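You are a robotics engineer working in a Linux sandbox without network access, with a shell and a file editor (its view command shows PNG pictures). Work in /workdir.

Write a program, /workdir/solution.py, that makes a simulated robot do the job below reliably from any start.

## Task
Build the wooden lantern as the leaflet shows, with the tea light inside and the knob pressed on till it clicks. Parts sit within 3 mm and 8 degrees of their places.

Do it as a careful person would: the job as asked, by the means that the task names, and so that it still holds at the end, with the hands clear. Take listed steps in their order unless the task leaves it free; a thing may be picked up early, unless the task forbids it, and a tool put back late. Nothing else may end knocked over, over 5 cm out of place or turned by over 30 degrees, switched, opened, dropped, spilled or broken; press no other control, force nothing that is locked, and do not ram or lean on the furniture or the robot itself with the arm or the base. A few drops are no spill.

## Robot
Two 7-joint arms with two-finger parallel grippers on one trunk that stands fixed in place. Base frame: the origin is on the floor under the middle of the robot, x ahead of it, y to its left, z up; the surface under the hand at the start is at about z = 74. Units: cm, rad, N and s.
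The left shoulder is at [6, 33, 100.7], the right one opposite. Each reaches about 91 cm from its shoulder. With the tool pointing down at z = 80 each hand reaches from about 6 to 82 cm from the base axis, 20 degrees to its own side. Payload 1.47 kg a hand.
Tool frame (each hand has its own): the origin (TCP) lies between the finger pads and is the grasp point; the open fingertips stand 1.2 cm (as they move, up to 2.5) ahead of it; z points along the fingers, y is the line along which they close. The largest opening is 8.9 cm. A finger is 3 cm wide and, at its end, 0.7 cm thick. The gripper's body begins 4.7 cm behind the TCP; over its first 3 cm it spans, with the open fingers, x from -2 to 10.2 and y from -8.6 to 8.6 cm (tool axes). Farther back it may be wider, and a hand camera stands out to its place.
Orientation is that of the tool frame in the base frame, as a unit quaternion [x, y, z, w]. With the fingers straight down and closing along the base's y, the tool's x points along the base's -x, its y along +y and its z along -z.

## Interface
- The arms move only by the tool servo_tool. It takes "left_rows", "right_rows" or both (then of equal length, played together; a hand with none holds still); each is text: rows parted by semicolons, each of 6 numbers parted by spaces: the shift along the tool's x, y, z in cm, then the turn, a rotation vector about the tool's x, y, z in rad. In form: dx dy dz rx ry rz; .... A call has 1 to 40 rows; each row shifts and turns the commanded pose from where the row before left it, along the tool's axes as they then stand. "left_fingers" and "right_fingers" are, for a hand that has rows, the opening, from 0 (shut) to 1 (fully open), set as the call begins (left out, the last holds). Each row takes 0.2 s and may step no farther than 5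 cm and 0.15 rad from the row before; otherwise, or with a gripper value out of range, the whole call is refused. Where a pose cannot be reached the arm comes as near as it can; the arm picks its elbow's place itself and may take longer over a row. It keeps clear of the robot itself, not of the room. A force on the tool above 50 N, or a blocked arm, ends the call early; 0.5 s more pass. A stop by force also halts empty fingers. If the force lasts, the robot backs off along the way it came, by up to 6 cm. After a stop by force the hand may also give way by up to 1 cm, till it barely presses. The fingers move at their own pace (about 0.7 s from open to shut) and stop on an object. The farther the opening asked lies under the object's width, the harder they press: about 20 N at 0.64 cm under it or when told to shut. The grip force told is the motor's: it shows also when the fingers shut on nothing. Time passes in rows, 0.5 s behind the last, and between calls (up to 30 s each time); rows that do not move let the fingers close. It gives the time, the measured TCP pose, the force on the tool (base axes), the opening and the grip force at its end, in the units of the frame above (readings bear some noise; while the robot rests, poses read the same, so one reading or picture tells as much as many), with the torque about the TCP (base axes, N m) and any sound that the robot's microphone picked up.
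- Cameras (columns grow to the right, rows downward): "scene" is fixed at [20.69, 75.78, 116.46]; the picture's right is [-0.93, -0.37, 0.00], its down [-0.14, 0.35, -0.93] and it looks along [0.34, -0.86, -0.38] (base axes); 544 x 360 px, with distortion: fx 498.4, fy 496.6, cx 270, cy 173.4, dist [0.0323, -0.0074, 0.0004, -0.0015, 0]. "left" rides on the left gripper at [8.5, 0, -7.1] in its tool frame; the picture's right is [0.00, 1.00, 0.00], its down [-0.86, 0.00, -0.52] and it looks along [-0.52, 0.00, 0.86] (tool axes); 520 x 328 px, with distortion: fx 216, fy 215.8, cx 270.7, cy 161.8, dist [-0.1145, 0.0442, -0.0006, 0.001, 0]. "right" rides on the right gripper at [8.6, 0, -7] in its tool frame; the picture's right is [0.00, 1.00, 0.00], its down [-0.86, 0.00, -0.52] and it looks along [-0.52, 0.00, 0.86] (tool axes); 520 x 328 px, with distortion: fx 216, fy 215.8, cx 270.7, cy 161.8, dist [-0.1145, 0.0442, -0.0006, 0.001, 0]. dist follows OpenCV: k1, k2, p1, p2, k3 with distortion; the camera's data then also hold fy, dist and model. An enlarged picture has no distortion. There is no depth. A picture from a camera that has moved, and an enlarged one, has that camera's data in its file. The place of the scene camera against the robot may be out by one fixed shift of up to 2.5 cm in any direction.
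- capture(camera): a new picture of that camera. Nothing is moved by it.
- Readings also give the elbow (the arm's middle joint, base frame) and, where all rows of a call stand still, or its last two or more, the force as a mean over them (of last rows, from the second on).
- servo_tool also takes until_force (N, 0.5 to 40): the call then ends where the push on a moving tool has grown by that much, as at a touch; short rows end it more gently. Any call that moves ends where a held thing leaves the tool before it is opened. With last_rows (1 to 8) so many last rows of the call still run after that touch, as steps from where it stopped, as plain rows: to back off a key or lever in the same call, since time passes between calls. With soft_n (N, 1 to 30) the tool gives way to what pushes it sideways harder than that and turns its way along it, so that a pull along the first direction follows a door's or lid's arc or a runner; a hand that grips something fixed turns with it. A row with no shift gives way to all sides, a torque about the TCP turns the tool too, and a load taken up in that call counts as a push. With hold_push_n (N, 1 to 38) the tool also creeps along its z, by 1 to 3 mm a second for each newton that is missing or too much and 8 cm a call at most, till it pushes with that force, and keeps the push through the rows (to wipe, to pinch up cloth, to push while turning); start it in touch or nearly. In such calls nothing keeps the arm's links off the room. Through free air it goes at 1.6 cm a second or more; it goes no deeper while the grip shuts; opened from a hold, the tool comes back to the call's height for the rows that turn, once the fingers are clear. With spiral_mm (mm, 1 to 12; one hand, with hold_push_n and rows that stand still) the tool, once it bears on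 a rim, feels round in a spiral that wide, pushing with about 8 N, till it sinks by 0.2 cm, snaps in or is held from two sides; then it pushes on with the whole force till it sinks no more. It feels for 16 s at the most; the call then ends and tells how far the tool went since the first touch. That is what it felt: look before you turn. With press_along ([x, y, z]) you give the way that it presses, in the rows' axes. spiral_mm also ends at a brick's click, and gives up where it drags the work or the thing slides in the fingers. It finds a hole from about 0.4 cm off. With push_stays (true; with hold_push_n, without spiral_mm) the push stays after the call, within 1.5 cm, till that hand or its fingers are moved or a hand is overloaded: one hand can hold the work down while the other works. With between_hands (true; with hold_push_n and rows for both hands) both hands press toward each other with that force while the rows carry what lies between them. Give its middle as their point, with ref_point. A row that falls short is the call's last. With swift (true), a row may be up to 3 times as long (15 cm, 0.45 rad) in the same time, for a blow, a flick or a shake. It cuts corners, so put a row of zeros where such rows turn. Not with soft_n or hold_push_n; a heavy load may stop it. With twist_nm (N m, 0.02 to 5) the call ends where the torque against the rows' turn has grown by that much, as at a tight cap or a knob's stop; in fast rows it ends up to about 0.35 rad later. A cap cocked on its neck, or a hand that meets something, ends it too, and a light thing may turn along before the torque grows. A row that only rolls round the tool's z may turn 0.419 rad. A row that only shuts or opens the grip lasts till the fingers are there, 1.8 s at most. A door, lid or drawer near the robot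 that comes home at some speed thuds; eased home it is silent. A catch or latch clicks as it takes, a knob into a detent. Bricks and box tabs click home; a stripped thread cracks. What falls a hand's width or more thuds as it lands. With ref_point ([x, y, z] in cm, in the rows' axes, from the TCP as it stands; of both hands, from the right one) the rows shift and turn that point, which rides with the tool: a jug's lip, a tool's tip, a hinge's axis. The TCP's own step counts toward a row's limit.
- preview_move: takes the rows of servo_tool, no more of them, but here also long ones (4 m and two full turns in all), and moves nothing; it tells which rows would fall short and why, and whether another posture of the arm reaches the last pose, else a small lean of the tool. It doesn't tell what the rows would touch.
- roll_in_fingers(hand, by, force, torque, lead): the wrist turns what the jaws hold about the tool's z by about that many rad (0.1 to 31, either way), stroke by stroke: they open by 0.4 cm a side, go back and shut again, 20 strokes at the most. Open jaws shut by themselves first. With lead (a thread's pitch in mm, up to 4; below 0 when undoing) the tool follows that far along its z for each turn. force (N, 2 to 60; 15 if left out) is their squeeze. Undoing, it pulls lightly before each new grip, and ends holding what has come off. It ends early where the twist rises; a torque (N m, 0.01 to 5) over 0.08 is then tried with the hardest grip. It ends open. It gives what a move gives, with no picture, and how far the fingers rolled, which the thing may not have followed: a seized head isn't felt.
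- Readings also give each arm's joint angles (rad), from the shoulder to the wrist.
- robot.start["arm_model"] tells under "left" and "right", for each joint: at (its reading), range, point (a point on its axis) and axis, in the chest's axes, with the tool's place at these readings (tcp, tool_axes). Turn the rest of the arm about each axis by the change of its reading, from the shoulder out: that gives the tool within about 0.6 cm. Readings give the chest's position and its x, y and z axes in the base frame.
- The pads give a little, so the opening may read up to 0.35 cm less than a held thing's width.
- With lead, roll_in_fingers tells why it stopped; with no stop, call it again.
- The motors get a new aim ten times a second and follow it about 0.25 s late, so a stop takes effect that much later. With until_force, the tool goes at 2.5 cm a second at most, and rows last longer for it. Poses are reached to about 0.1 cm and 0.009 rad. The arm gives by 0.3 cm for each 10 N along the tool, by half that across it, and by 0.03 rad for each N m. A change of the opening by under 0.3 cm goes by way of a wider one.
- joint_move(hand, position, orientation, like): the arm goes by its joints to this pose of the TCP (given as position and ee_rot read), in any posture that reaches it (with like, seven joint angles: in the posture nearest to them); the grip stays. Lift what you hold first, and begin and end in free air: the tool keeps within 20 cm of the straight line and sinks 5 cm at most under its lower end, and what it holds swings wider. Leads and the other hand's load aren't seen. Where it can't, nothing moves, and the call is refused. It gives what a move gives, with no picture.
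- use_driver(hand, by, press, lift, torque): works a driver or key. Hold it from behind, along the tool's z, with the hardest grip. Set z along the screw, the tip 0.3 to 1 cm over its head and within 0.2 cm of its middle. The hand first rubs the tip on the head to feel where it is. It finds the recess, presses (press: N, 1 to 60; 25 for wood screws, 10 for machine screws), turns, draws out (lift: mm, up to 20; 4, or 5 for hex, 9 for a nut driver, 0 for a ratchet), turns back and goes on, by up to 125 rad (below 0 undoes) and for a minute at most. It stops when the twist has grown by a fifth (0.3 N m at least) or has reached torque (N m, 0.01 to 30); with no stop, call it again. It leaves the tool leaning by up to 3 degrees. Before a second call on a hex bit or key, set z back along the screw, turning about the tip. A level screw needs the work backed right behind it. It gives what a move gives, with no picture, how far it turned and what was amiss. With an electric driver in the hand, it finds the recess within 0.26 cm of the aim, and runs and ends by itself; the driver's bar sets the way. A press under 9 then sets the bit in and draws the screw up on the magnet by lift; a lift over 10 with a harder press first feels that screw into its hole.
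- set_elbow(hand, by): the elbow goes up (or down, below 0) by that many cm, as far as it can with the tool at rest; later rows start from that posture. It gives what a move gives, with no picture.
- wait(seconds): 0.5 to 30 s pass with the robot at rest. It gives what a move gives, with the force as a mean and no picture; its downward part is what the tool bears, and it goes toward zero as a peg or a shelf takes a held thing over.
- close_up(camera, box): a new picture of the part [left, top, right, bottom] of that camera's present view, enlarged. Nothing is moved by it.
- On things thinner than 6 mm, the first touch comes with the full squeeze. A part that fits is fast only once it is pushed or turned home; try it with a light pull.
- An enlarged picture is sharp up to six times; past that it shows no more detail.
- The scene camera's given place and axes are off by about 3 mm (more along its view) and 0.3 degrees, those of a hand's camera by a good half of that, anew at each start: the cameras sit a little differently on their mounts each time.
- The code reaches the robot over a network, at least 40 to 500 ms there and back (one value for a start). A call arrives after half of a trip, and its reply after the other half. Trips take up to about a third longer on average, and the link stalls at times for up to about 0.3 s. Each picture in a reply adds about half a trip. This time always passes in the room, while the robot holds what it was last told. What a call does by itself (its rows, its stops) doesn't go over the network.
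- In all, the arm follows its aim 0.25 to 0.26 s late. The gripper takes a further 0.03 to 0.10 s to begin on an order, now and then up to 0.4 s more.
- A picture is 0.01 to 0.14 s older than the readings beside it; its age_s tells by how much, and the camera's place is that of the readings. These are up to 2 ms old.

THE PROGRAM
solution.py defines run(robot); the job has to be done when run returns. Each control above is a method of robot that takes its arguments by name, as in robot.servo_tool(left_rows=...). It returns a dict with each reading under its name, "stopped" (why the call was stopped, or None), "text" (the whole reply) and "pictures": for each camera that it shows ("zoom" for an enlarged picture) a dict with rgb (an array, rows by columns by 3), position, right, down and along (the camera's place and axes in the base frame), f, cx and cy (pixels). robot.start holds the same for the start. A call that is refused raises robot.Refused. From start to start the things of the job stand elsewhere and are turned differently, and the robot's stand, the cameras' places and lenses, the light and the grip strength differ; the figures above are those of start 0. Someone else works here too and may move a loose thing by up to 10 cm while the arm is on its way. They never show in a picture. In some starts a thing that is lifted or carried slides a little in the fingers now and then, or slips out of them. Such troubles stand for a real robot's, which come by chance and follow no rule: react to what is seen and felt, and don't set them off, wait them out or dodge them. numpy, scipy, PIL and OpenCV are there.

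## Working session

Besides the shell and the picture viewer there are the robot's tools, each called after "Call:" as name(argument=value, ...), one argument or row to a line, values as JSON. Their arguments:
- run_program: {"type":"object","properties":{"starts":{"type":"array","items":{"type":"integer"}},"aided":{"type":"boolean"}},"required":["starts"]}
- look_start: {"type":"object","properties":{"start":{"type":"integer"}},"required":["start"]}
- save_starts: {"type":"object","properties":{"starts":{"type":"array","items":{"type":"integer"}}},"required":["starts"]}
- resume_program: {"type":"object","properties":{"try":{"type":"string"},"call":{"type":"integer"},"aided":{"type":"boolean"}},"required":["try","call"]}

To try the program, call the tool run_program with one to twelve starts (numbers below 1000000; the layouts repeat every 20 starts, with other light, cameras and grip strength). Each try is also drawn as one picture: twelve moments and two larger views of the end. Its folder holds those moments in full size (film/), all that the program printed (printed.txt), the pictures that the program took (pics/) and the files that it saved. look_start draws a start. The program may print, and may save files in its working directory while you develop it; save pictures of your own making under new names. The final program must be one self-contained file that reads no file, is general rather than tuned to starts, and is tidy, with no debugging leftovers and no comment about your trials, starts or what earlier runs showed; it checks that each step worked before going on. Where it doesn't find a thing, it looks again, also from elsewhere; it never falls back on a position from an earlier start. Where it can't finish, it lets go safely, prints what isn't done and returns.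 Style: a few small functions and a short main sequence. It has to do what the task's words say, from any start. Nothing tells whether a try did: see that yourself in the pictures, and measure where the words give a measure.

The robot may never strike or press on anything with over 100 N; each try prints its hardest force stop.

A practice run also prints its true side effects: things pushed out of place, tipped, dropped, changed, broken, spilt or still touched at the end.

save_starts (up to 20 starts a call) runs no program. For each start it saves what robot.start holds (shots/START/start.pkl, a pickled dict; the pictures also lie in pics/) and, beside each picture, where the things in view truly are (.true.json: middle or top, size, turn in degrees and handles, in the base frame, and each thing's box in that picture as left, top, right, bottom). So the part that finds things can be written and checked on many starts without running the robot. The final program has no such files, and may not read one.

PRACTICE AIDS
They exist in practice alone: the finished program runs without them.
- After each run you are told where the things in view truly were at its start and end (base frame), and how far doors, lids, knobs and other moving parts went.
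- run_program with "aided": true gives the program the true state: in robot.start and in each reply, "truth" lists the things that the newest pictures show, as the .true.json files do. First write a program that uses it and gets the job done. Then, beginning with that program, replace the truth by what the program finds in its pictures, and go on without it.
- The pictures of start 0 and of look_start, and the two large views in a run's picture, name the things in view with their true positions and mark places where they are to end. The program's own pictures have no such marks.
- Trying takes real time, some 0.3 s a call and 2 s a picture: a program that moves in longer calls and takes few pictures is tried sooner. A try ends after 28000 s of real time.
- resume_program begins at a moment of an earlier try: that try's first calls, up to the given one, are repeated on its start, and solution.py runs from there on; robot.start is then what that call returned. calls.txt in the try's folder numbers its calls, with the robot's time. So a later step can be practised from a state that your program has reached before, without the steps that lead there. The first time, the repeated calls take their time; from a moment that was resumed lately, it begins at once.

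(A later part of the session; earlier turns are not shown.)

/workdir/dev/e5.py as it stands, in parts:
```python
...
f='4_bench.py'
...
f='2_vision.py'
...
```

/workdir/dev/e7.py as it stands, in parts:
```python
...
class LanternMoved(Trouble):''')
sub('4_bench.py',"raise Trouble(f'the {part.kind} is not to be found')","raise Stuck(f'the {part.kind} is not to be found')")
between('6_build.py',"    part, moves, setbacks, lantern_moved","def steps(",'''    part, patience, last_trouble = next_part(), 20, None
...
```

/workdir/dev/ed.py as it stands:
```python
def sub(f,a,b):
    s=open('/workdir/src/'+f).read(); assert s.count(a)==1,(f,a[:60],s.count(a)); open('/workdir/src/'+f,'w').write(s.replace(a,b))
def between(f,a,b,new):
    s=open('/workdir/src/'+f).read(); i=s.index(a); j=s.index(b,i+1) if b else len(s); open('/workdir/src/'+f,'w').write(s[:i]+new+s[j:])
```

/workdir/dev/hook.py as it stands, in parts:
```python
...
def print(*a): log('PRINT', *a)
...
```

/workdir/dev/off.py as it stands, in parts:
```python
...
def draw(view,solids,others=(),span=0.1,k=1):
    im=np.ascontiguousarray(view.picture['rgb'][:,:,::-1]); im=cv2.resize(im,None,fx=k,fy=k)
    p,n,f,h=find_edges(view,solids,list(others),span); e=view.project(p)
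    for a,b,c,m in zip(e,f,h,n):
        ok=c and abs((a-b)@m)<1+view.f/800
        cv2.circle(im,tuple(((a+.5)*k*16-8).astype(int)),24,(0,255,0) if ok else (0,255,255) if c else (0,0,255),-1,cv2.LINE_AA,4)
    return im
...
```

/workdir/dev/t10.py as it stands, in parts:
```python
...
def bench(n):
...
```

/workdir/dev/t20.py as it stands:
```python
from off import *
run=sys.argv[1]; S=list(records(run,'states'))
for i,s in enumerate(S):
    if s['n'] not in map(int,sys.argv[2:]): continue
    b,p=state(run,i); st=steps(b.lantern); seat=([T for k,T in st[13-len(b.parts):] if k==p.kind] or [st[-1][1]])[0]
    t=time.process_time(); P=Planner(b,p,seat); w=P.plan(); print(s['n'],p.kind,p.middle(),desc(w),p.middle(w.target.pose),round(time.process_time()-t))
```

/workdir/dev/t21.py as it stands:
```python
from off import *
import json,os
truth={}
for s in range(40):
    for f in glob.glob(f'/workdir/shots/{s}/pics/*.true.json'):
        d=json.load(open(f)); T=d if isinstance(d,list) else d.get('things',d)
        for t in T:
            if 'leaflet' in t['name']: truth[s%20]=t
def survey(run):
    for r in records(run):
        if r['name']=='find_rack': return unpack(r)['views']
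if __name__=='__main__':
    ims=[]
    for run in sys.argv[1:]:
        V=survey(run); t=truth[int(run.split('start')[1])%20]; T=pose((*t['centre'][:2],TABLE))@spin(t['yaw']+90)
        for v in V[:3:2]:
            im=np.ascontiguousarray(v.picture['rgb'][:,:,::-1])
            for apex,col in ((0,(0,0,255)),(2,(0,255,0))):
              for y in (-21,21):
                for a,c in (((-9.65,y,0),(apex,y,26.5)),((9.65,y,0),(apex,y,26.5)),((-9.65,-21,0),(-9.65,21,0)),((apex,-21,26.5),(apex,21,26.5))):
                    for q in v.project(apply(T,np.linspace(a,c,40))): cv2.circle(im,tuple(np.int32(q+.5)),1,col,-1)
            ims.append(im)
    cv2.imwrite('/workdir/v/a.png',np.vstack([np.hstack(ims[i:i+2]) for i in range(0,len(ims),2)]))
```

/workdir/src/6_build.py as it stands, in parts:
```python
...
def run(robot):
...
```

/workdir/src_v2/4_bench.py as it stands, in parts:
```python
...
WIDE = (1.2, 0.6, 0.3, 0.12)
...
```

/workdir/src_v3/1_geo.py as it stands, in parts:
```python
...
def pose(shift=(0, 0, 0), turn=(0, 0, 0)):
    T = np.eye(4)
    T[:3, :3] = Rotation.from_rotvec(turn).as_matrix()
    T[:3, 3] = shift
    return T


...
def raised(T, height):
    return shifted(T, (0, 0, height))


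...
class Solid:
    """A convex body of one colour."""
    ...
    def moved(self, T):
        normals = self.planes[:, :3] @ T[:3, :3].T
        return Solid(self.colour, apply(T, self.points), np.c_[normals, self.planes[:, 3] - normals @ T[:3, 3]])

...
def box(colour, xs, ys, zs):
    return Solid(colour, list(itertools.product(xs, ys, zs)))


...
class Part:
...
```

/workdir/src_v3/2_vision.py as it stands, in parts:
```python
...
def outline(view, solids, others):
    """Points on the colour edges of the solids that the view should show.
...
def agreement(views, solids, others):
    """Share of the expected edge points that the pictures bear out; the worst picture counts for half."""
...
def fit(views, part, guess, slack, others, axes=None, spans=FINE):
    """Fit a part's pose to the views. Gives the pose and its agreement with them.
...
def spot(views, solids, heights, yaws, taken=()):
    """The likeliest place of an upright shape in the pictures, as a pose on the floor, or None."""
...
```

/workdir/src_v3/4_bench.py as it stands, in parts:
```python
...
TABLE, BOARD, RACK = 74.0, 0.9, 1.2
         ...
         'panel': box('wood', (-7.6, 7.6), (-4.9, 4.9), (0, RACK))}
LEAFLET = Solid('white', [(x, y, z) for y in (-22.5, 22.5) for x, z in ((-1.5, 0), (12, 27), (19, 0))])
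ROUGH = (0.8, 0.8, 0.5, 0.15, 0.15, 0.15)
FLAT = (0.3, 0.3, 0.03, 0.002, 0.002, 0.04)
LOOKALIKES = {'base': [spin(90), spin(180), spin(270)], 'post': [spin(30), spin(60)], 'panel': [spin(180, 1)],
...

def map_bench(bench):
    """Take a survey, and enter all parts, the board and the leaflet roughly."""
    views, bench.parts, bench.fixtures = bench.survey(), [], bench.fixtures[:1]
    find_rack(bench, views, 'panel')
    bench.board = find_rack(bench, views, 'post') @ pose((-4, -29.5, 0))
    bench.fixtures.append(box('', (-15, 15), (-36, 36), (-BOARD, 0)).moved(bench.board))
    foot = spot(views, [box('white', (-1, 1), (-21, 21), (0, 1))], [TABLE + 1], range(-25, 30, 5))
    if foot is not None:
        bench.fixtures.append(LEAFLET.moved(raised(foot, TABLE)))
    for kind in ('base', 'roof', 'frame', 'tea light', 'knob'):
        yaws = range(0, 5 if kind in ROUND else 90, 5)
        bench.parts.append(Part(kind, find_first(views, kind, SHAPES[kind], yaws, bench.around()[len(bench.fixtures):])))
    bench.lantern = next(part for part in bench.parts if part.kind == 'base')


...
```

View /workdir/v/a.png

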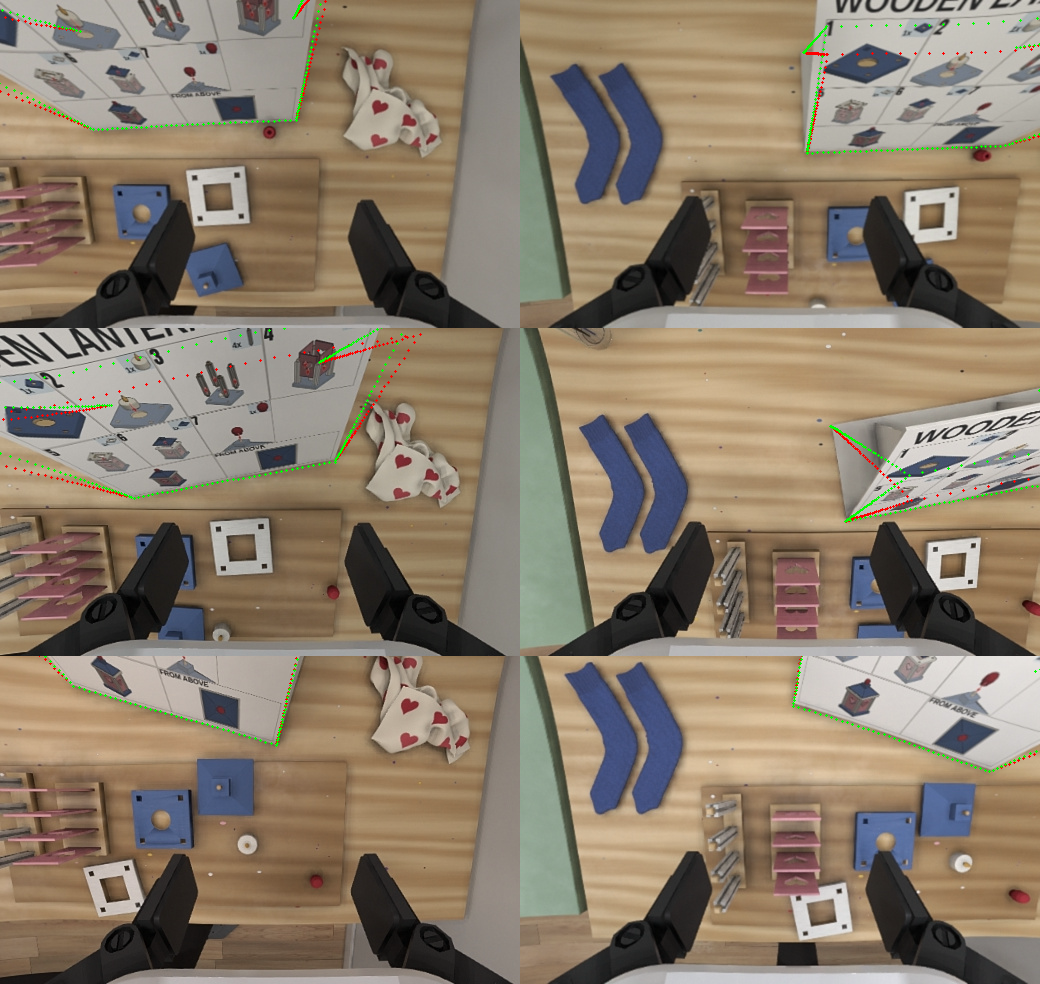

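```bash
cd /workdir && python3 - <<'E'
import sys; sys.path.insert(0,'dev')
from ed import *
sub('4_bench.py', '''LEAFLET = Solid('white', [(x, y, z) for y in (-22.5, 22.5) for x, z in ((-1.5, 0), (12, 27), (19, 0))])''',
'''LEAFLET = Solid('white', [(x, y, z) for y in (-21, 21) for x, z in ((0, 0), (13.4, 26.5), (19.3, 0))])''')
sub('4_bench.py', '''def map_bench(bench):''', '''def find_leaflet(bench, views):
    """Enter the leaflet, which the hands must not knock over."""
    foot = spot(views, [box('white', (0, 2), (-21, 21), (0, 1))], [TABLE + 1], range(-25, 30, 5))
    if foot is not None:
        leaflet = Part('leaflet', raised(foot, TABLE), [LEAFLET])
        fits = [fit(views, leaflet, leaflet.pose @ pose((0, y, 0)), ASLANT, [], spans=WIDE) for y in range(-12, 13, 2)]
        bench.fixtures.append(LEAFLET.moved(max(fits, key=lambda f: f[1])[0]))


def map_bench(bench):''')
sub('4_bench.py', '''    foot = spot(views, [box('white', (-1, 1), (-21, 21), (0, 1))], [TABLE + 1], range(-25, 30, 5))
    if foot is not None:
        bench.fixtures.append(LEAFLET.moved(raised(foot, TABLE)))
    for kind''', '''    find_leaflet(bench, views)
    for kind''')
sub('4_bench.py', '''FLAT = (''', '''ASLANT = (1.5, 1.5, 0.03, 0.002, 0.002, 0.1)
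FLAT = (''')
E
cd dev; cat > t22.py <<'E'
from t21 import *
from multiprocessing import Pool
def one(run):
    try: V=survey(run)
    except Exception as e: return run+' x',None
    if V is None: return run+' x',None
    class B: fixtures=[]
    t0=time.process_time(); find_leaflet(B,V); t=truth.get(int(run.split('start')[1])%20)
    if not B.fixtures: return run+' none',None
    P=B.fixtures[0].points; a,b=P[0],P[3]; yaw=np.degrees(np.arctan2(-(b-a)[0],(b-a)[1])); c=(P[0]+P[2]+P[3]+P[5])/4
    s=f"{run} at {c[:2]} yaw {yaw:.1f} s {agreement(V,B.fixtures,[]):.2f} cpu {time.process_time()-t0:.0f}"
    if t: s+=f" err {c[:2]-t['centre'][:2]} {yaw-t['yaw']-90:.1f}"
    v=max(V,key=lambda v:len(outline(v,B.fixtures,[])[0]))
    return s,cv2.resize(draw(v,B.fixtures),(260,164),interpolation=cv2.INTER_AREA)
runs=[r.split('/')[-1] for r in sorted(glob.glob('/workdir/runs/01[5-9]*')+glob.glob('/workdir/runs/02*')+glob.glob('/workdir/runs/012*'))]
ims=[]
with Pool(2) as P:
    for s,im in P.imap(one,runs):
        print(s,flush=True)
        if im is not None: ims.append(im)
while len(ims)%5: ims.append(ims[0]*0)
cv2.imwrite('/workdir/v/a.png',np.vstack([np.hstack(ims[i:i+5]) for i in range(0,len(ims),5)]))
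E
python3 t22.py
```

```text
012_start12 x
015_start14 at [ 77.27 -21.61] yaw 1.9 s 0.35 cpu 2 err [ 0.07 -0.01] -0.1
015_start16 at [77.42 -2.73] yaw -1.3 s 0.37 cpu 2 err [0.32 0.37] 0.7
015_start17 at [94.19 -7.75] yaw -12.1 s 0.63 cpu 2
015_start2 at [69.18 -4.03] yaw 1.3 s 0.31 cpu 2 err [ 0.48 -0.13] -0.7
016_start0 at [80.17  4.47] yaw 1.1 s 0.55 cpu 2 err [ 0.47 -0.03] 0.1
016_start10 at [92.62  0.29] yaw 0.5 s 0.35 cpu 2
016_start13 at [77.27  0.72] yaw 5.0 s 0.58 cpu 2 err [0.27 0.22] -0.0
016_start15 at [90.58 -2.07] yaw 4.8 s 0.74 cpu 2
016_start18 at [ 83.31 -12.92] yaw 1.1 s 0.56 cpu 2 err [0.11 0.18] 0.1
016_start19 at [87.86  4.5 ] yaw 7.4 s 0.80 cpu 2
016_start4 at [72.59 -2.34] yaw 0.8 s 0.33 cpu 2 err [-0.11  0.26] -0.2
016_start7 at [76.73 -2.05] yaw 7.0 s 0.48 cpu 2 err [0.23 0.35] 0.0
016_start8 at [ 84.67 -21.51] yaw 0.1 s 0.86 cpu 2
016_start9 at [ 71.77 -28.34] yaw 10.2 s 0.67 cpu 2 err [ 0.17 -0.14] 0.2
017_start20 at [79.87  4.41] yaw 1.3 s 0.65 cpu 2 err [ 0.17 -0.09] 0.3
017_start21 at [84.21  1.41] yaw -11.6 s 0.62 cpu 2
017_start22 at [68.95 -3.96] yaw 1.9 s 0.44 cpu 2 err [ 0.25 -0.06] -0.1
017_start23 at [78.58 -8.16] yaw -1.6 s 0.75 cpu 2
017_start24 at [72.97 -2.49] yaw 0.8 s 0.48 cpu 2 err [0.27 0.11] -0.2
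017_start26 at [94.63 -4.24] yaw 13.7 s 0.42 cpu 2
017_start27 at [76.65 -2.23] yaw 6.8 s 0.52 cpu 2 err [0.15 0.17] -0.2
017_start35 at [90.55 -2.24] yaw 5.1 s 0.94 cpu 2
018_start25 at [ 71.71 -14.03] yaw 6.2 s 0.60 cpu 2 err [0.31 0.07] 0.2
018_start28 at [ 84.81 -21.55] yaw -0.1 s 0.48 cpu 2
018_start29 at [ 71.93 -27.88] yaw 10.4 s 0.52 cpu 2 err [0.33 0.32] 0.4
018_start30 at [92.6   0.21] yaw 0.3 s 0.94 cpu 1
018_start31 at [ 89.77 -21.5 ] yaw -16.7 s 0.80 cpu 2 err [0.27 0.1 ] 0.3
018_start34 at [ 77.42 -21.72] yaw 1.7 s 0.89 cpu 2 err [ 0.22 -0.12] -0.3
019_start20 at [79.87  4.43] yaw 1.2 s 0.68 cpu 2 err [ 0.17 -0.07] 0.2
019_start27 at [76.63 -2.23] yaw 6.8 s 0.50 cpu 2 err [0.13 0.17] -0.2
020_start14 at [ 77.35 -21.57] yaw 1.7 s 0.61 cpu 2 err [0.15 0.03] -0.3
020_start15 at [90.54 -2.05] yaw 4.7 s 0.77 cpu 2
020_start34 at [ 77.42 -21.71] yaw 1.6 s 0.85 cpu 2 err [ 0.22 -0.11] -0.4
020_start35 at [90.56 -2.19] yaw 4.9 s 0.91 cpu 2
020_start54 at [ 77.52 -21.51] yaw 1.8 s 0.31 cpu 2 err [0.32 0.09] -0.2
020_start55 at [90.37 -2.04] yaw 5.0 s 0.87 cpu 2
```

View /workdir/v/a.png

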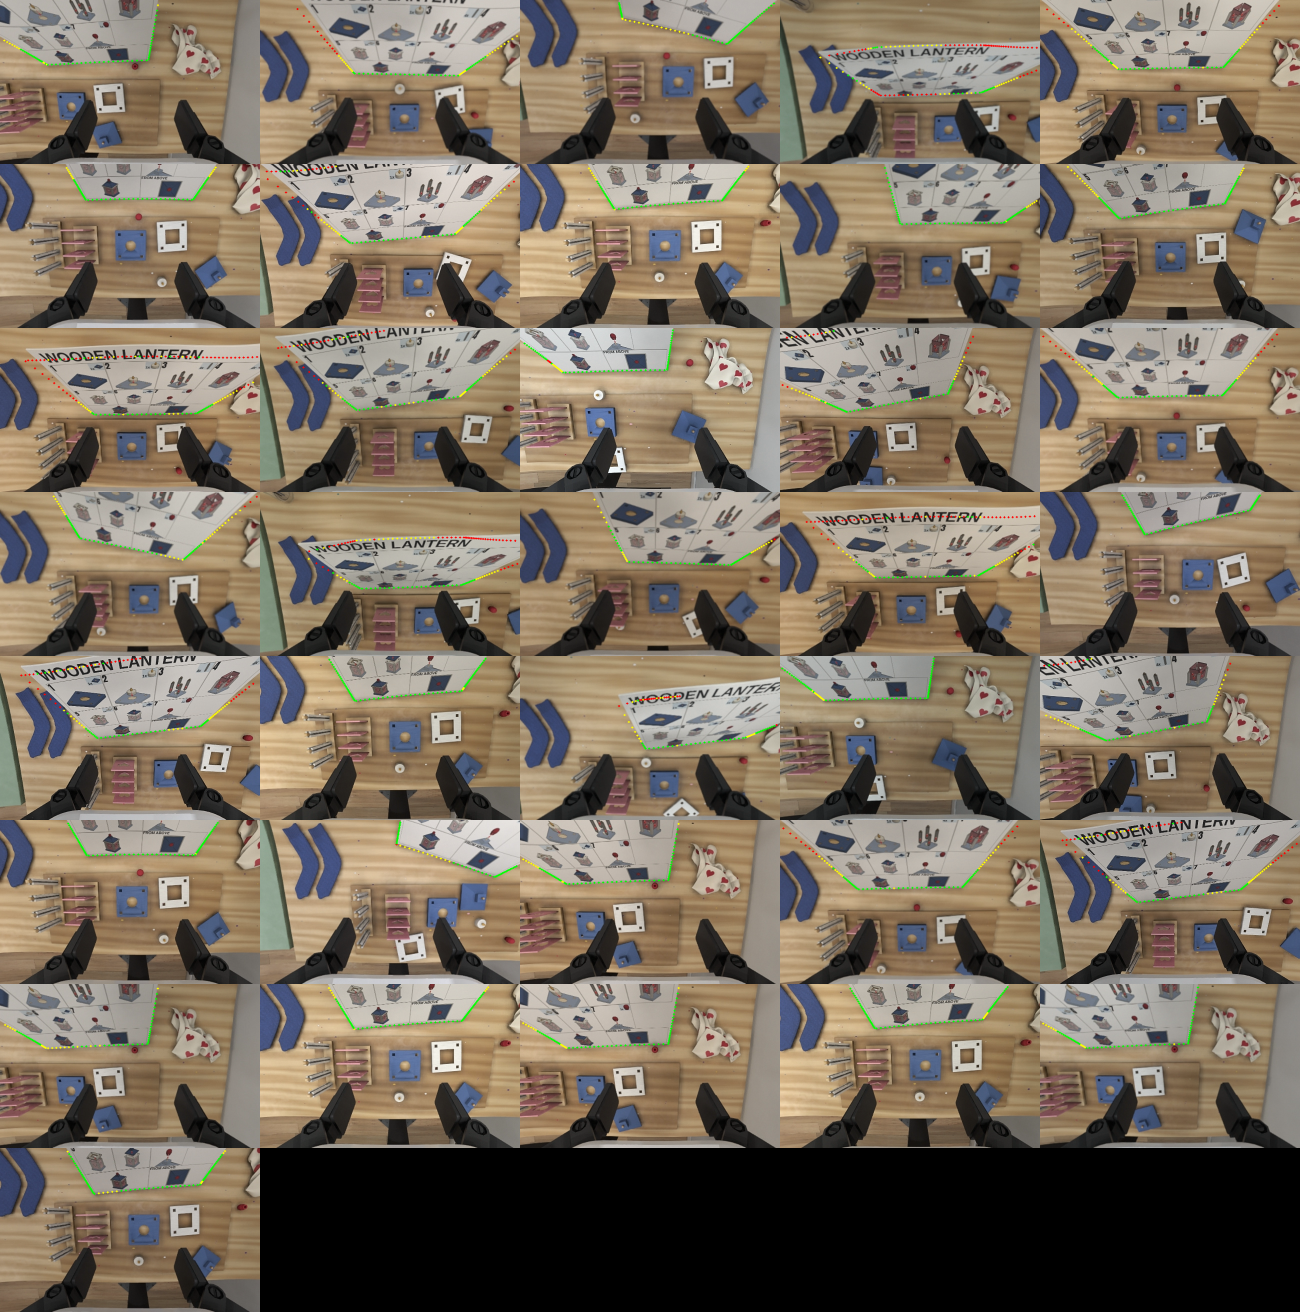

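```bash
cd /workdir && python3 - <<'E'
import sys; sys.path.insert(0,'dev')
from ed import *
sub('4_bench.py', '''LEAFLET.moved(max(fits, key=lambda f: f[1])[0]))''','''LEAFLET.moved(max(fits, key=lambda f: f[1])[0] @ pose((-0.3, 0, 0))))''')
E
cd dev; sed -i 's/from off import \*/from t21 import */; s/^    b,p=state(run,i); st=/    b,p=state(run,i); b.fixtures=[s for s in b.fixtures if s.colour!="white"]; find_leaflet(b,survey(run)); st=/' t20.py; python3 t20.py 020_start14 766 & python3 t20.py 020_start34 421 ; wait; python3 t20.py 020_start54 584; cd ..; ./mk.sh dev/hook.py dev/drop.py
```

```text
421 knob [ 66.11 -37.66  75.3 ] r w2.48 cost 224 rest pick [ 65.7 -37.7  76.9] yaw 10 lean 22 put [ 56.2 -32.5  77.9] yaw 180 lean 23 [ 55.75 -32.53  76.32] 10
766 knob [ 66.05 -37.68  75.34] r w2.48 cost 217 rest pick [ 65.6 -37.8  76.9] yaw 15 lean 22 put [ 37.4 -32.4  77.9] yaw 180 lean 23 [ 36.92 -32.43  76.32] 10
584 knob [ 66.19 -37.59  75.3 ] r w2.48 cost 221 rest pick [ 65.8 -37.7  76.9] yaw 17 lean 22 put [ 46.4 -32.3  77.9] yaw 180 lean 23 [ 45.92 -32.29  76.33] 10
```

Call:
run_program(
  starts=[40,41,42,43,44,45,46,47],
  aided=true,
)

```text
start 40: the program ran to its end; ended at 1734 s after 942 calls; force stops 0; side effects: none; picture: runs/021_start40/film.png
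truly, at the start (base frame, cm): battery tea light middle [35.0, 17.1, 76.8], turned 10.0 degrees; lantern post middle [42.5, 33.0, 81.3], turned -90.0 degrees; lantern post middle [47.5, 33.0, 81.3], turned -90.0 degrees; lantern post middle [52.5, 33.0, 81.3], turned -90.0 degrees; lantern post middle [57.5, 33.0, 81.3], turned -90.0 degrees; lantern panel middle [44.0, 21.0, 80.1], turned -90.0 degrees; lantern panel middle [48.0, 21.0, 80.1], turned -90.0 degrees; lantern panel middle [52.0, 21.0, 80.1], turned -90.0 degrees; lantern panel middle [56.0, 21.0, 80.1], turned -90.0 degrees; lantern frame middle [53.5, -12.5, 75.5], turned -86.0 degrees; lantern roof middle [35.5, -22.9, 78.0], turned 57.0 degrees; lantern knob middle [62.7, 1.5, 75.3], turned -126.0 degrees; lantern base middle [50.0, 3.5, 75.8], turned -90.0 degrees; lantern project board middle [46.0, 3.5, 75.1], turned -90.0 degrees; lantern leaflet middle [79.7, 4.5, 87.3], turned -89.0 degrees
truly, at the end (base frame, cm): battery tea light middle [50.7, 3.4, 78.0], turned 9.0 degrees; lantern post middle [54.9, -0.8, 81.9], turned -90.0 degrees; lantern post middle [54.8, 7.6, 81.9], turned -89.0 degrees; lantern post middle [46.5, -0.9, 81.9], turned -89.0 degrees; lantern post middle [46.4, 7.5, 81.9], turned -90.0 degrees; lantern panel middle [54.8, 3.3, 81.9], turned 91.0 degrees; lantern panel middle [50.8, -0.8, 81.9], turned 1.0 degrees; lantern panel middle [50.7, 7.6, 81.9], turned -179.0 degrees; lantern panel middle [46.4, 3.3, 81.9], turned 91.0 degrees; lantern frame middle [50.6, 3.4, 87.8], turned -89.0 degrees; lantern roof middle [50.7, 3.4, 90.7], turned 0.0 degrees; lantern knob middle [50.7, 3.4, 94.1], turned -140.0 degrees

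start 41: the program ran to its end; ended at 1299 s after 627 calls; force stops 0; side effects: none; picture: runs/021_start41/film.png
truly, at the start (base frame, cm): battery tea light middle [40.6, 16.4, 76.8], turned 54.0 degrees; lantern post middle [47.5, 28.0, 81.3], turned -90.0 degrees; lantern post middle [52.5, 28.0, 81.3], turned -90.0 degrees; lantern post middle [57.5, 28.0, 81.3], turned -90.0 degrees; lantern post middle [62.5, 28.0, 81.3], turned -90.0 degrees; lantern panel middle [49.0, 16.0, 80.1], turned -90.0 degrees; lantern panel middle [53.0, 16.0, 80.1], turned -90.0 degrees; lantern panel middle [57.0, 16.0, 80.1], turned -90.0 degrees; lantern panel middle [61.0, 16.0, 80.1], turned -90.0 degrees; lantern frame middle [58.5, -17.5, 75.5], turned -86.0 degrees; lantern roof middle [45.8, -38.4, 77.9], turned -63.0 degrees; lantern knob middle [38.1, -23.1, 76.2], turned -88.0 degrees; lantern base middle [55.0, -1.5, 75.8], turned -90.0 degrees; lantern project board middle [51.0, -1.5, 75.1], turned -90.0 degrees; blue sock middle [74.9, 44.6, 74.4], its own corners (two of the hem, then the upper outer ends) [[60.8, 48.3, 74.5], [74.1, 38.0, 74.5], [90.1, 45.2, 74.6], [87.4, 50.3, 74.7]], the middle of its top edge [72.0, 45.0, 74.1], 100% lying open
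truly, at the end (base frame, cm): battery tea light middle [55.0, -1.6, 78.0], turned 167.0 degrees; lantern post middle [59.3, -5.7, 81.9], turned -89.0 degrees; lantern post middle [59.2, 2.7, 81.9], turned -88.0 degrees; lantern post middle [50.9, -5.9, 81.9], turned -88.0 degrees; lantern post middle [50.8, 2.5, 81.9], turned -90.0 degrees; lantern panel middle [59.3, -1.5, 81.9], turned -89.0 degrees; lantern panel middle [55.2, -5.8, 81.9], turned -178.0 degrees; lantern panel middle [55.0, 3.5, 81.9], turned 16.0 degrees; lantern panel middle [50.8, -1.8, 81.9], turned 91.0 degrees; lantern frame middle [55.1, -1.6, 87.8], turned -89.0 degrees; lantern roof middle [55.1, -1.6, 90.7], turned -89.0 degrees; lantern knob middle [55.1, -1.6, 94.1], turned -71.0 degrees

start 42: the program ran to its end; ended at 1094 s after 586 calls; force stops 0; side effects: none; picture: runs/021_start42/film.png
truly, at the start (base frame, cm): battery tea light middle [28.2, -26.5, 76.8], turned 161.0 degrees; lantern post middle [37.5, 18.0, 81.3], turned -90.0 degrees; lantern post middle [42.5, 18.0, 81.3], turned -90.0 degrees; lantern post middle [47.5, 18.0, 81.3], turned -90.0 degrees; lantern post middle [52.5, 18.0, 81.3], turned -90.0 degrees; lantern panel middle [39.0, 6.0, 80.1], turned -90.0 degrees; lantern panel middle [43.0, 6.0, 80.1], turned -90.0 degrees; lantern panel middle [47.0, 6.0, 80.1], turned -90.0 degrees; lantern panel middle [51.0, 6.0, 80.1], turned -90.0 degrees; lantern frame middle [48.5, -27.5, 75.5], turned -86.0 degrees; lantern roof middle [44.2, -54.0, 77.1], turned -63.0 degrees; lantern knob middle [49.5, -38.9, 76.2], turned 100.0 degrees; lantern leaflet middle [68.7, -3.9, 87.3], turned -88.0 degrees; lantern project board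 middle [41.0, -11.5, 75.1], turned -90.0 degrees; lantern base middle [45.0, -11.5, 75.8], turned -90.0 degrees; blue sock middle [64.9, 34.5, 74.4], its own corners (two of the hem, then the upper outer ends) [[50.8, 38.3, 74.5], [64.1, 28.0, 74.5], [80.1, 35.2, 74.6], [77.4, 40.3, 74.7]], the middle of its top edge [62.1, 35.0, 74.1], 100% lying open
truly, at the end (base frame, cm): battery tea light middle [44.6, -11.5, 78.0], turned 158.0 degrees; lantern post middle [48.9, -15.5, 81.9], turned -178.0 degrees; lantern post middle [48.6, -7.1, 81.9], turned -88.0 degrees; lantern post middle [40.6, -15.9, 81.9], turned -87.0 degrees; lantern post middle [40.2, -7.5, 81.9], turned -177.0 degrees; lantern panel middle [48.7, -11.3, 81.9], turned -88.0 degrees; lantern panel middle [44.8, -15.6, 81.9], turned -177.0 degrees; lantern panel middle [44.4, -7.3, 81.9], turned -178.0 degrees; lantern panel middle [40.4, -11.6, 81.9], turned -88.0 degrees; lantern frame middle [44.6, -11.5, 87.8], turned -87.0 degrees; lantern roof middle [44.6, -11.6, 90.7], turned 2.0 degrees; lantern knob middle [44.6, -11.6, 94.1], turned 137.0 degrees

start 43: the program ran to its end; ended at 1817 s after 676 calls; force stops 1, the hardest at 50 N; side effects: none; picture: runs/021_start43/film.png
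truly, at the start (base frame, cm): battery tea light middle [43.1, 16.7, 76.8], turned 110.0 degrees; lantern post middle [47.5, 28.0, 81.3], turned -90.0 degrees; lantern post middle [52.5, 28.0, 81.3], turned -90.0 degrees; lantern post middle [57.5, 28.0, 81.3], turned -90.0 degrees; lantern post middle [62.5, 28.0, 81.3], turned -90.0 degrees; lantern panel middle [49.0, 16.0, 80.1], turned -90.0 degrees; lantern panel middle [53.0, 16.0, 80.1], turned -90.0 degrees; lantern panel middle [57.0, 16.0, 80.1], turned -90.0 degrees; lantern panel middle [61.0, 16.0, 80.1], turned -90.0 degrees; lantern frame middle [44.2, -16.9, 75.5], turned 26.0 degrees; lantern roof middle [50.0, -34.8, 78.0], turned -43.0 degrees; lantern knob middle [62.0, -43.8, 75.3], turned 96.0 degrees; lantern project board middle [51.0, -1.5, 75.1], turned -90.0 degrees; lantern base middle [55.0, -1.5, 75.8], turned -90.0 degrees
truly, at the end (base frame, cm): battery tea light middle [59.7, -0.1, 78.0], turned -137.0 degrees; lantern post middle [67.4, -6.3, 80.5], turned -103.0 degrees; lantern post middle [69.3, 2.3, 80.9], turned -94.0 degrees; lantern post middle [54.6, -3.0, 81.9], turned -106.0 degrees; lantern post middle [56.8, 5.1, 81.9], turned -102.0 degrees; lantern panel middle [67.5, -2.1, 79.9], turned 77.0 degrees; lantern panel middle [61.6, 5.9, 77.1], turned -11.0 degrees; lantern panel middle [57.0, 16.0, 80.1], turned -90.0 degrees; lantern panel middle [61.1, 16.0, 80.1], turned -90.0 degrees; lantern frame middle [44.2, -16.9, 75.5], turned 26.0 degrees; lantern roof middle [50.0, -34.8, 78.0], turned -43.0 degrees; lantern knob middle [62.0, -43.8, 75.3], turned 96.0 degrees

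start 44: the program ran to its end; ended at 1114 s after 514 calls; force stops 0; side effects: none; picture: runs/021_start44/film.png
truly, at the start (base frame, cm): battery tea light middle [36.8, -22.7, 76.8], turned -170.0 degrees; lantern post middle [42.5, 33.0, 81.3], turned -90.0 degrees; lantern post middle [47.5, 33.0, 81.3], turned -90.0 degrees; lantern post middle [52.5, 33.0, 81.3], turned -90.0 degrees; lantern post middle [57.5, 33.0, 81.3], turned -90.0 degrees; lantern panel middle [44.0, 21.0, 80.1], turned -90.0 degrees; lantern panel middle [48.0, 21.0, 80.1], turned -90.0 degrees; lantern panel middle [52.0, 21.0, 80.1], turned -90.0 degrees; lantern panel middle [56.0, 21.0, 80.1], turned -90.0 degrees; lantern frame middle [53.5, -12.5, 75.5], turned -86.0 degrees; lantern roof middle [44.6, -34.7, 77.7], turned -116.0 degrees; lantern knob middle [38.2, -16.8, 76.2], turned 135.0 degrees; lantern base middle [50.0, 3.5, 75.8], turned -90.0 degrees; lantern project board middle [46.0, 3.5, 75.1], turned -90.0 degrees; lantern leaflet middle [72.7, -2.6, 87.3], turned -89.0 degrees
truly, at the end (base frame, cm): battery tea light middle [49.9, 3.6, 78.0], turned -144.0 degrees; lantern post middle [54.1, -0.7, 81.9], turned -90.0 degrees; lantern post middle [54.1, 7.7, 81.9], turned -90.0 degrees; lantern post middle [45.7, -0.6, 81.9], turned -90.0 degrees; lantern post middle [45.7, 7.8, 81.9], turned -90.0 degrees; lantern panel middle [40.3, -19.0, 75.1], turned 65.0 degrees; lantern panel middle [48.0, 21.0, 80.1], turned -90.0 degrees; lantern panel middle [52.0, 21.0, 80.1], turned -90.0 degrees; lantern panel middle [56.0, 21.0, 80.1], turned -90.0 degrees; lantern frame middle [53.5, -12.5, 75.5], turned -86.0 degrees; lantern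 roof middle [44.6, -34.7, 77.7], turned -116.0 degrees; lantern knob middle [39.8, -13.7, 76.2], turned 130.0 degrees

start 45: the program ran to its end; ended at 2197 s after 888 calls; force stops 0; side effects: none; picture: runs/021_start45/film.png
truly, at the start (base frame, cm): battery tea light middle [54.8, 5.7, 76.8], turned -107.0 degrees; lantern post middle [37.5, 28.0, 81.3], turned -90.0 degrees; lantern post middle [42.5, 28.0, 81.3], turned -90.0 degrees; lantern post middle [47.5, 28.0, 81.3], turned -90.0 degrees; lantern post middle [52.5, 28.0, 81.3], turned -90.0 degrees; lantern panel middle [39.0, 16.0, 80.1], turned -90.0 degrees; lantern panel middle [43.0, 16.0, 80.1], turned -90.0 degrees; lantern panel middle [47.0, 16.0, 80.1], turned -90.0 degrees; lantern panel middle [51.0, 16.0, 80.1], turned -90.0 degrees; lantern frame middle [29.8, -9.5, 75.5], turned -44.0 degrees; lantern roof middle [33.3, -33.8, 78.0], turned 17.0 degrees; lantern knob middle [54.8, -34.3, 76.2], turned 48.0 degrees; lantern base middle [45.0, -1.5, 75.8], turned -90.0 degrees; lantern project board middle [41.0, -1.5, 75.1], turned -90.0 degrees; blue sock middle [64.9, 44.5, 74.4], its own corners (two of the hem, then the upper outer ends) [[50.8, 48.2, 74.5], [64.1, 37.9, 74.5], [80.1, 45.2, 74.6], [77.4, 50.2, 74.7]], the middle of its top edge [62.1, 45.0, 74.1], 100% lying open; blue sock middle [64.9, 54.0, 74.4], its own corners (two of the hem, then the upper outer ends) [[50.8, 57.7, 74.5], [64.1, 47.4, 74.5], [80.1, 54.7, 74.6], [77.4, 59.7, 74.7]], the middle of its top edge [62.1, 54.5, 74.1], 100% lying open
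truly, at the end (base frame, cm): battery tea light middle [44.3, -3.5, 78.0], turned -36.0 degrees; lantern post middle [48.2, -8.5, 82.1], turned -93.0 degrees; lantern post middle [49.2, 1.0, 82.1], turned -93.0 degrees; lantern post middle [39.9, -7.4, 81.9], turned -180.0 degrees; lantern post middle [40.4, 0.9, 81.9], turned 177.0 degrees; lantern panel middle [48.7, -4.0, 82.3], turned -96.0 degrees; lantern panel middle [44.2, -7.1, 81.9], turned 5.0 degrees; lantern panel middle [45.4, 5.2, 76.3], turned -62.0 degrees; lantern panel middle [56.8, 16.0, 75.4], turned -90.0 degrees; lantern frame middle [29.8, -9.5, 75.5], turned -44.0 degrees; lantern roof middle [33.3, -33.8, 78.0], turned 17.0 degrees; lantern knob middle [54.8, -34.3, 76.2], turned 48.0 degrees

start 46: the program ran to its end; ended at 1614 s after 840 calls; force stops 0; side effects: none; picture: runs/021_start46/film.png
truly, at the start (base frame, cm): battery tea light middle [55.4, 2.3, 76.8], turned -167.0 degrees; lantern post middle [57.5, 23.0, 81.3], turned -90.0 degrees; lantern post middle [62.5, 23.0, 81.3], turned -90.0 degrees; lantern post middle [67.5, 23.0, 81.3], turned -90.0 degrees; lantern post middle [72.5, 23.0, 81.3], turned -90.0 degrees; lantern panel middle [59.0, 11.0, 80.1], turned -90.0 degrees; lantern panel middle [63.0, 11.0, 80.1], turned -90.0 degrees; lantern panel middle [67.0, 11.0, 80.1], turned -90.0 degrees; lantern panel middle [71.0, 11.0, 80.1], turned -90.0 degrees; lantern frame middle [66.7, -20.8, 75.5], turned -75.0 degrees; lantern roof middle [60.3, -42.2, 78.0], turned -147.0 degrees; lantern knob middle [51.1, -27.5, 76.2], turned 18.0 degrees; lantern project board middle [61.0, -6.5, 75.1], turned -90.0 degrees; lantern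 base middle [65.0, -6.5, 75.8], turned -90.0 degrees
truly, at the end (base frame, cm): battery tea light middle [65.0, -6.6, 78.0], turned -51.0 degrees; lantern post middle [69.3, -10.8, 81.9], turned -90.0 degrees; lantern post middle [69.3, -2.4, 81.9], turned -90.0 degrees; lantern post middle [60.9, -10.8, 81.9], turned -90.0 degrees; lantern post middle [60.9, -2.4, 81.9], turned -88.0 degrees; lantern panel middle [69.3, -6.6, 81.9], turned -90.0 degrees; lantern panel middle [65.1, -10.8, 81.9], turned -180.0 degrees; lantern panel middle [65.1, -2.4, 81.9], turned -1.0 degrees; lantern panel middle [60.9, -6.6, 81.9], turned 90.0 degrees; lantern frame middle [65.2, -6.6, 87.8], turned -90.0 degrees; lantern roof middle [65.2, -6.6, 90.7], turned -180.0 degrees; lantern knob middle [65.2, -6.6, 94.1], turned 27.0 degrees

start 47: the program ran to its end; ended at 1065 s after 654 calls; force stops 0; side effects: none; picture: runs/021_start47/film.png
truly, at the start (base frame, cm): battery tea light middle [43.9, -23.5, 76.8], turned -131.0 degrees; lantern post middle [42.5, 18.0, 81.3], turned -90.0 degrees; lantern post middle [47.5, 18.0, 81.3], turned -90.0 degrees; lantern post middle [52.5, 18.0, 81.3], turned -90.0 degrees; lantern post middle [57.5, 18.0, 81.3], turned -90.0 degrees; lantern panel middle [44.0, 6.0, 80.1], turned -90.0 degrees; lantern panel middle [48.0, 6.0, 80.1], turned -90.0 degrees; lantern panel middle [52.0, 6.0, 80.1], turned -90.0 degrees; lantern panel middle [56.0, 6.0, 80.1], turned -90.0 degrees; lantern frame middle [56.2, -31.6, 75.5], turned 85.0 degrees; lantern roof middle [45.6, -52.3, 77.1], turned 146.0 degrees; lantern knob middle [64.8, -45.1, 75.3], turned -151.0 degrees; lantern base middle [50.0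, -11.5, 75.8], turned -90.0 degrees; lantern project board middle [46.0, -11.5, 75.1], turned -90.0 degrees; lantern leaflet middle [76.5, -2.4, 87.3], turned -83.0 degrees
truly, at the end (base frame, cm): battery tea light middle [49.7, -11.5, 78.0], turned -125.0 degrees; lantern post middle [53.9, -15.7, 81.9], turned -92.0 degrees; lantern post middle [54.0, -7.4, 81.9], turned -91.0 degrees; lantern post middle [45.4, -15.6, 81.9], turned 177.0 degrees; lantern post middle [45.6, -7.2, 81.9], turned -89.0 degrees; lantern panel middle [54.0, -11.6, 81.9], turned -91.0 degrees; lantern panel middle [49.6, -15.6, 81.9], turned 179.0 degrees; lantern panel middle [49.9, -7.3, 81.9], turned -1.0 degrees; lantern panel middle [45.6, -11.4, 81.9], turned -91.0 degrees; lantern frame middle [49.7, -11.5, 87.8], turned 89.0 degrees; lantern roof middle [49.7, -11.5, 90.7], turned 89.0 degrees; lantern knob middle [49.7, -11.5, 94.1], turned -125.0 degrees
```

```bash
cd /workdir && python3 dev/drops.py runs/021_start*; tail -qn2 runs/021_start*/log.txt | cut -c1-150
```

```text
== 021_start40
 112 DROP knob [59.43 -7.26 79.9] | id s1.00 [60,-4,76] e0.1 t0 | kno:r2.48/25r | tea:l3.8/0s | pos:l1.8/0s | 
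 479 DROP panel [44.06 21.13 90.73] | id s0.89 [44,21,80] e0.2 t0 | pan:l0.4/7s | pan:l0.4/9s | 
 593 DROP panel [49.89 2.64 95.88] | id s0.66 [49,-5,78] e0.1 t94 | pan:r7.3/120r | FINGERS MET SOMETHING ON THE | pan:r7.3/108s | FINGERS DID NOT CLOSE ON | pan:r7.3/170r | FINGERS DID NOT CLOSE ON | pan:r7.3/134r | pan:r7.3/37s | pan:l0.4/9s | 
 843 DROP panel [50.28 7.51 96.04] | id s0.87 [44,11,78] e0.1 t90 | pan:l0.4/137r | id s0.99 [36,26,75] e0.1 t90 | pan:l7.3/84r | pan:l0/247r | pan:l7.3/89r | pan:l0/300r | pan:l7.3/102r | pan:r7.3/39s | pan:l0.4/3s x2 | 
 1335 DROP panel [52.75 15.04 94.89] | id s0.78 [48,17,76] e0.1 t90 | pan:l7.3/116r | FINGERS DID NOT CLOSE ON | pan:l7.3/199r | pan:l7.3/109r | FINGERS DID NOT CLOSE ON | pan:l7.3/97r | pan:l7.3/111r | FINGERS DID NOT CLOSE ON | pan:l7.3/168r | FINGERS DID NOT CLOSE ON | pan:l7.3/53s | fra:r3.0/1s | roo:r3.0/1s
== 021_start41
 517 DROP panel [53.67 10.46 88.01] | id s0.85 [54,12,81] e0.1 t0 | pan:l0.4/6s | pan:l0.4/7s | 
 714 DROP panel [56.88 8.68 94.82] | id s0.87 [54,9,77] e0.1 t89 | pan:r7.3/94r | 
 789 SLIP | FINGERS DID NOT CLOSE ON | pan:l7.3/90r | pan:r7.3/90r | pan:r7.3/78r | pan:r7.3/35s | RIGHT ARM WAS STOPPED ON | pan:r7.3/86r | pan:r7.3/41s | fra:r3.0/1s | roo:r3.0/3s | 
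 1138 SLIP | id s0.99 [49,-25,78] e0.1 t0 | roo:r3.0/1s | kno:r2.48/0s | [1292] PRINT THE LANTERN IS
== 021_start42
 433 DROP panel [38.89 5.69 92.97] | id s0.81 [40,6,81] e0.2 t17 | pan:l7.3/44s | pan:r0.4/7s | pan:r0.4/6s | 
 609 DROP panel [45.95 -1.03 94.86] | id s0.97 [45,-6,78] e0.1 t80 | pan:r7.3/113r | FINGERS MET SOMETHING ON THE | pan:r7.3/145r | pan:r7.3/46s | pan:l0.4/5s | fra:r3.0/0s | 
 953 DROP roof [44.37 -29.41 91.09] | id s0.90 [44,-31,78] e0.1 t0 | roo:r3.0/1s | kno:r2.48/0s | [1087] PRINT THE LANTERN IS
== 021_start43
 342 SLIP | id s0.81 [54,8,81] e0.1 t0 | pos:l1.8/1s | pos:l1.8/0s | 
 528 DROP panel [59.43 -1.25 95.93] | id s0.86 [55,3,81] e0.1 t42 | pan:l0.4/65s | pan:l0.4/8s | id s0.88 [54,5,78] e0.1 t82 | pan:l7.3/493r | FINGERS MET SOMETHING ON THE | pan:l0/581r | id s0.85 [54,5,78] e0.1 t81 | pan:r0/547r | id s0.86 [57,6,78] e0.2 t69 | pan:l7.3/334r | FINGERS MET SOMETHING ON THE | id s0.84 [57,6,78] e0.1 t70 | pan:r0/518r | id s0.82 [58,5,78] e0.1 t69 | pan:l7.3/283r | FINGERS MET SOMETHING
== 021_start44
 386 DROP panel [50.87 9.3 95.68] | id s0.79 [50,18,80] e0.1 t90 | pan:l0.4/146r | id s0.98 [37,-24,75] e0.1 t90 | pan:r7.3/92r | FINGERS DID NOT CLOSE ON | pan:r7.3/112r | FINGERS DID NOT CLOSE ON | pan:r7.3/109r | FINGERS DID NOT CLOSE ON | pan:r7.3/119r | FINGERS DID NOT CLOSE ON | pan:r7.3/121r | PANEL IS NOT WHERE IT | pan:r7.3/145r | FINGERS DID NOT CLOSE ON | pan:r7.3/155r | FINGERS DID NOT CLOSE ON | pan:r7.3
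== 021_start45
 330 DROP post [43.87 9.81 94.09] | id s0.60 [45,6,78] e0.1 t82 | pos:l1.8/99r | pos:r1.8/75s | POST IS NOT IN FINGERS | pos:r1.8/110r | pos:r1.8/173r | pos:r1.8/91r | pos:r1.8/94r | pos:r1.8/68r | pos:r1.8/62r | pos:r1.8/61s | pan:l0.4/4s | 
 1039 DROP panel [38.93 16.14 90.76] | id s0.80 [41,16,81] e0.1 t24 | pan:l7.3/108r | pan:l7.3/119s | pan:l0.4/5s | pan:l0.4/12s | 
 1377 DROP panel [45.78 9.54 88.92] | id s0.88 [46,7,79] e0.2 t61 | pan:l0/262r | id s0.77 [50,6,77] e0.1 t88 | pan:l7.3/160r | FINGERS MET SOMETHING ON THE | pan:r7.3/165r | FINGERS MET SOMETHING ON THE | pan:r7.3/198r | FINGERS MET SOMETHING ON THE | pan:l7.3/214r | FINGERS MET SOMETHING ON THE | pan:l7.3/299r | FINGERS MET SOMETHING ON THE | pan:r7.3/326r | FINGERS MET SOMETHING ON THE | pan:r7.3/340r | FINGERS ME
== 021_start46
 450 DROP panel [61.64 6.51 93.71] | id s0.82 [60,9,81] e0.1 t0 | pan:r0.4/20s | pan:l0.4/20s | pan:l0.4/12s | 
 669 DROP panel [65.14 -2.3 96.04] | id s0.94 [72,5,78] e0.1 t90 | pan:r0.4/167r | pan:r7.3/90r | FINGERS DID NOT CLOSE ON | pan:r7.3/102r | FINGERS DID NOT CLOSE ON | pan:r7.3/125r | FINGERS DID NOT CLOSE ON | pan:r7.3/126r | pan:l7.3/86r | 
 919 SLIP | FINGERS DID NOT CLOSE ON | pan:l7.3/80r x5 | pan:l7.3/86r | pan:l7.3/37s | pan:l0.4/8s | 
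 1187 DROP panel [67.6 5.83 92.52] | id s0.78 [63,7,76] e0.1 t90 | pan:l7.3/89r | pan:l7.3/82r | pan:l7.3/79r | pan:l7.3/37s | fra:r3.0/1s | roo:r3.0/2s | 
 1468 DROP roof [62.12 -28.74 86.08] | id s0.86 [61,-31,78] e0.1 t0 | roo:r3.0/1s | kno:r2.48/1s | [1608] PRINT THE LANTERN IS
== 021_start47
 604 DROP panel [50.42 -3.2 95.24] | id s0.96 [46,1,76] e0.1 t80 | pan:r7.3/65s | pan:l0.4/3s | 
 727 DROP panel [51.69 -1.25 94.97] | id s0.78 [53,-2,81] e0.2 t17 | pan:l0.4/11s | fra:r3.0/0s | 
 835 DROP frame [49.74 -11.5 91.57] | id s0.84 [51,-14,89] e0.0 t8 | fra:r3.0/4s | roo:r3.0/0s | 
 935 SLIP | id s0.95 [46,-51,77] e0.1 t1 | roo:r3.0/1s | kno:r2.48/0s | [1058] PRINT THE LANTERN IS
[1727]  fit#145 call 941 examine base r s=0.99 d=[-0.08 -0.09  0.06] [0.  0.  0.3] at [50.59  3.28 75.93] tilt 0 err [-0.01 -0.12  0.13] tyaw -89.0 tt
[1734] end real 1765 cpu 225
[1292]  fit#101 call 626 examine base r s=1.00 d=[-0.04 -0.03 -0.01] [-0.  0. -0.] at [55.01 -1.57 75.93] tilt 0 err [0.01 0.03 0.13] tyaw -89.0 ttilt
[1299] end real 1381 cpu 101
[1087]  fit#95 call 585 examine base r s=0.99 d=[-0.   -0.05  0.02] [0.1 0.  0.1] at [ 44.58 -11.46  75.89] tilt 0 err [0.08 0.04 0.09] tyaw -87.0 tti
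[1094] end real 1175 cpu 107
[1810] PRINT Not done: the panel could not be put in. Not in place: panel, panel, panel, roof, frame, knob
[1817] end real 1807 cpu 346
[1109] PRINT Not done: the panel could not be put in. Not in place: panel, panel, panel, panel, roof, frame, knob
[1114] end real 1268 cpu 249
[2161] PRINT Not done: the panel could not be put in. Not in place: panel, panel, roof, frame, knob
[2196] end real 2415 cpu 662
[1608]  fit#121 call 838 examine base r s=1.00 d=[0.01 0.01 0.05] [-0.   0.1  0.1] at [65.13 -6.52 75.93] tilt 0 err [0.03 0.08 0.13] tyaw -90.0 ttilt
[1614] end real 1616 cpu 133
[1058]  fit#107 call 653 examine base r s=1.00 d=[ 0.01 -0.07  0.07] [-0.1 -0.1  0. ] at [ 49.68 -11.53  75.91] tilt 0 err [-0.02 -0.03  0.11] tyaw -9
[1065] end real 1184 cpu 91
```

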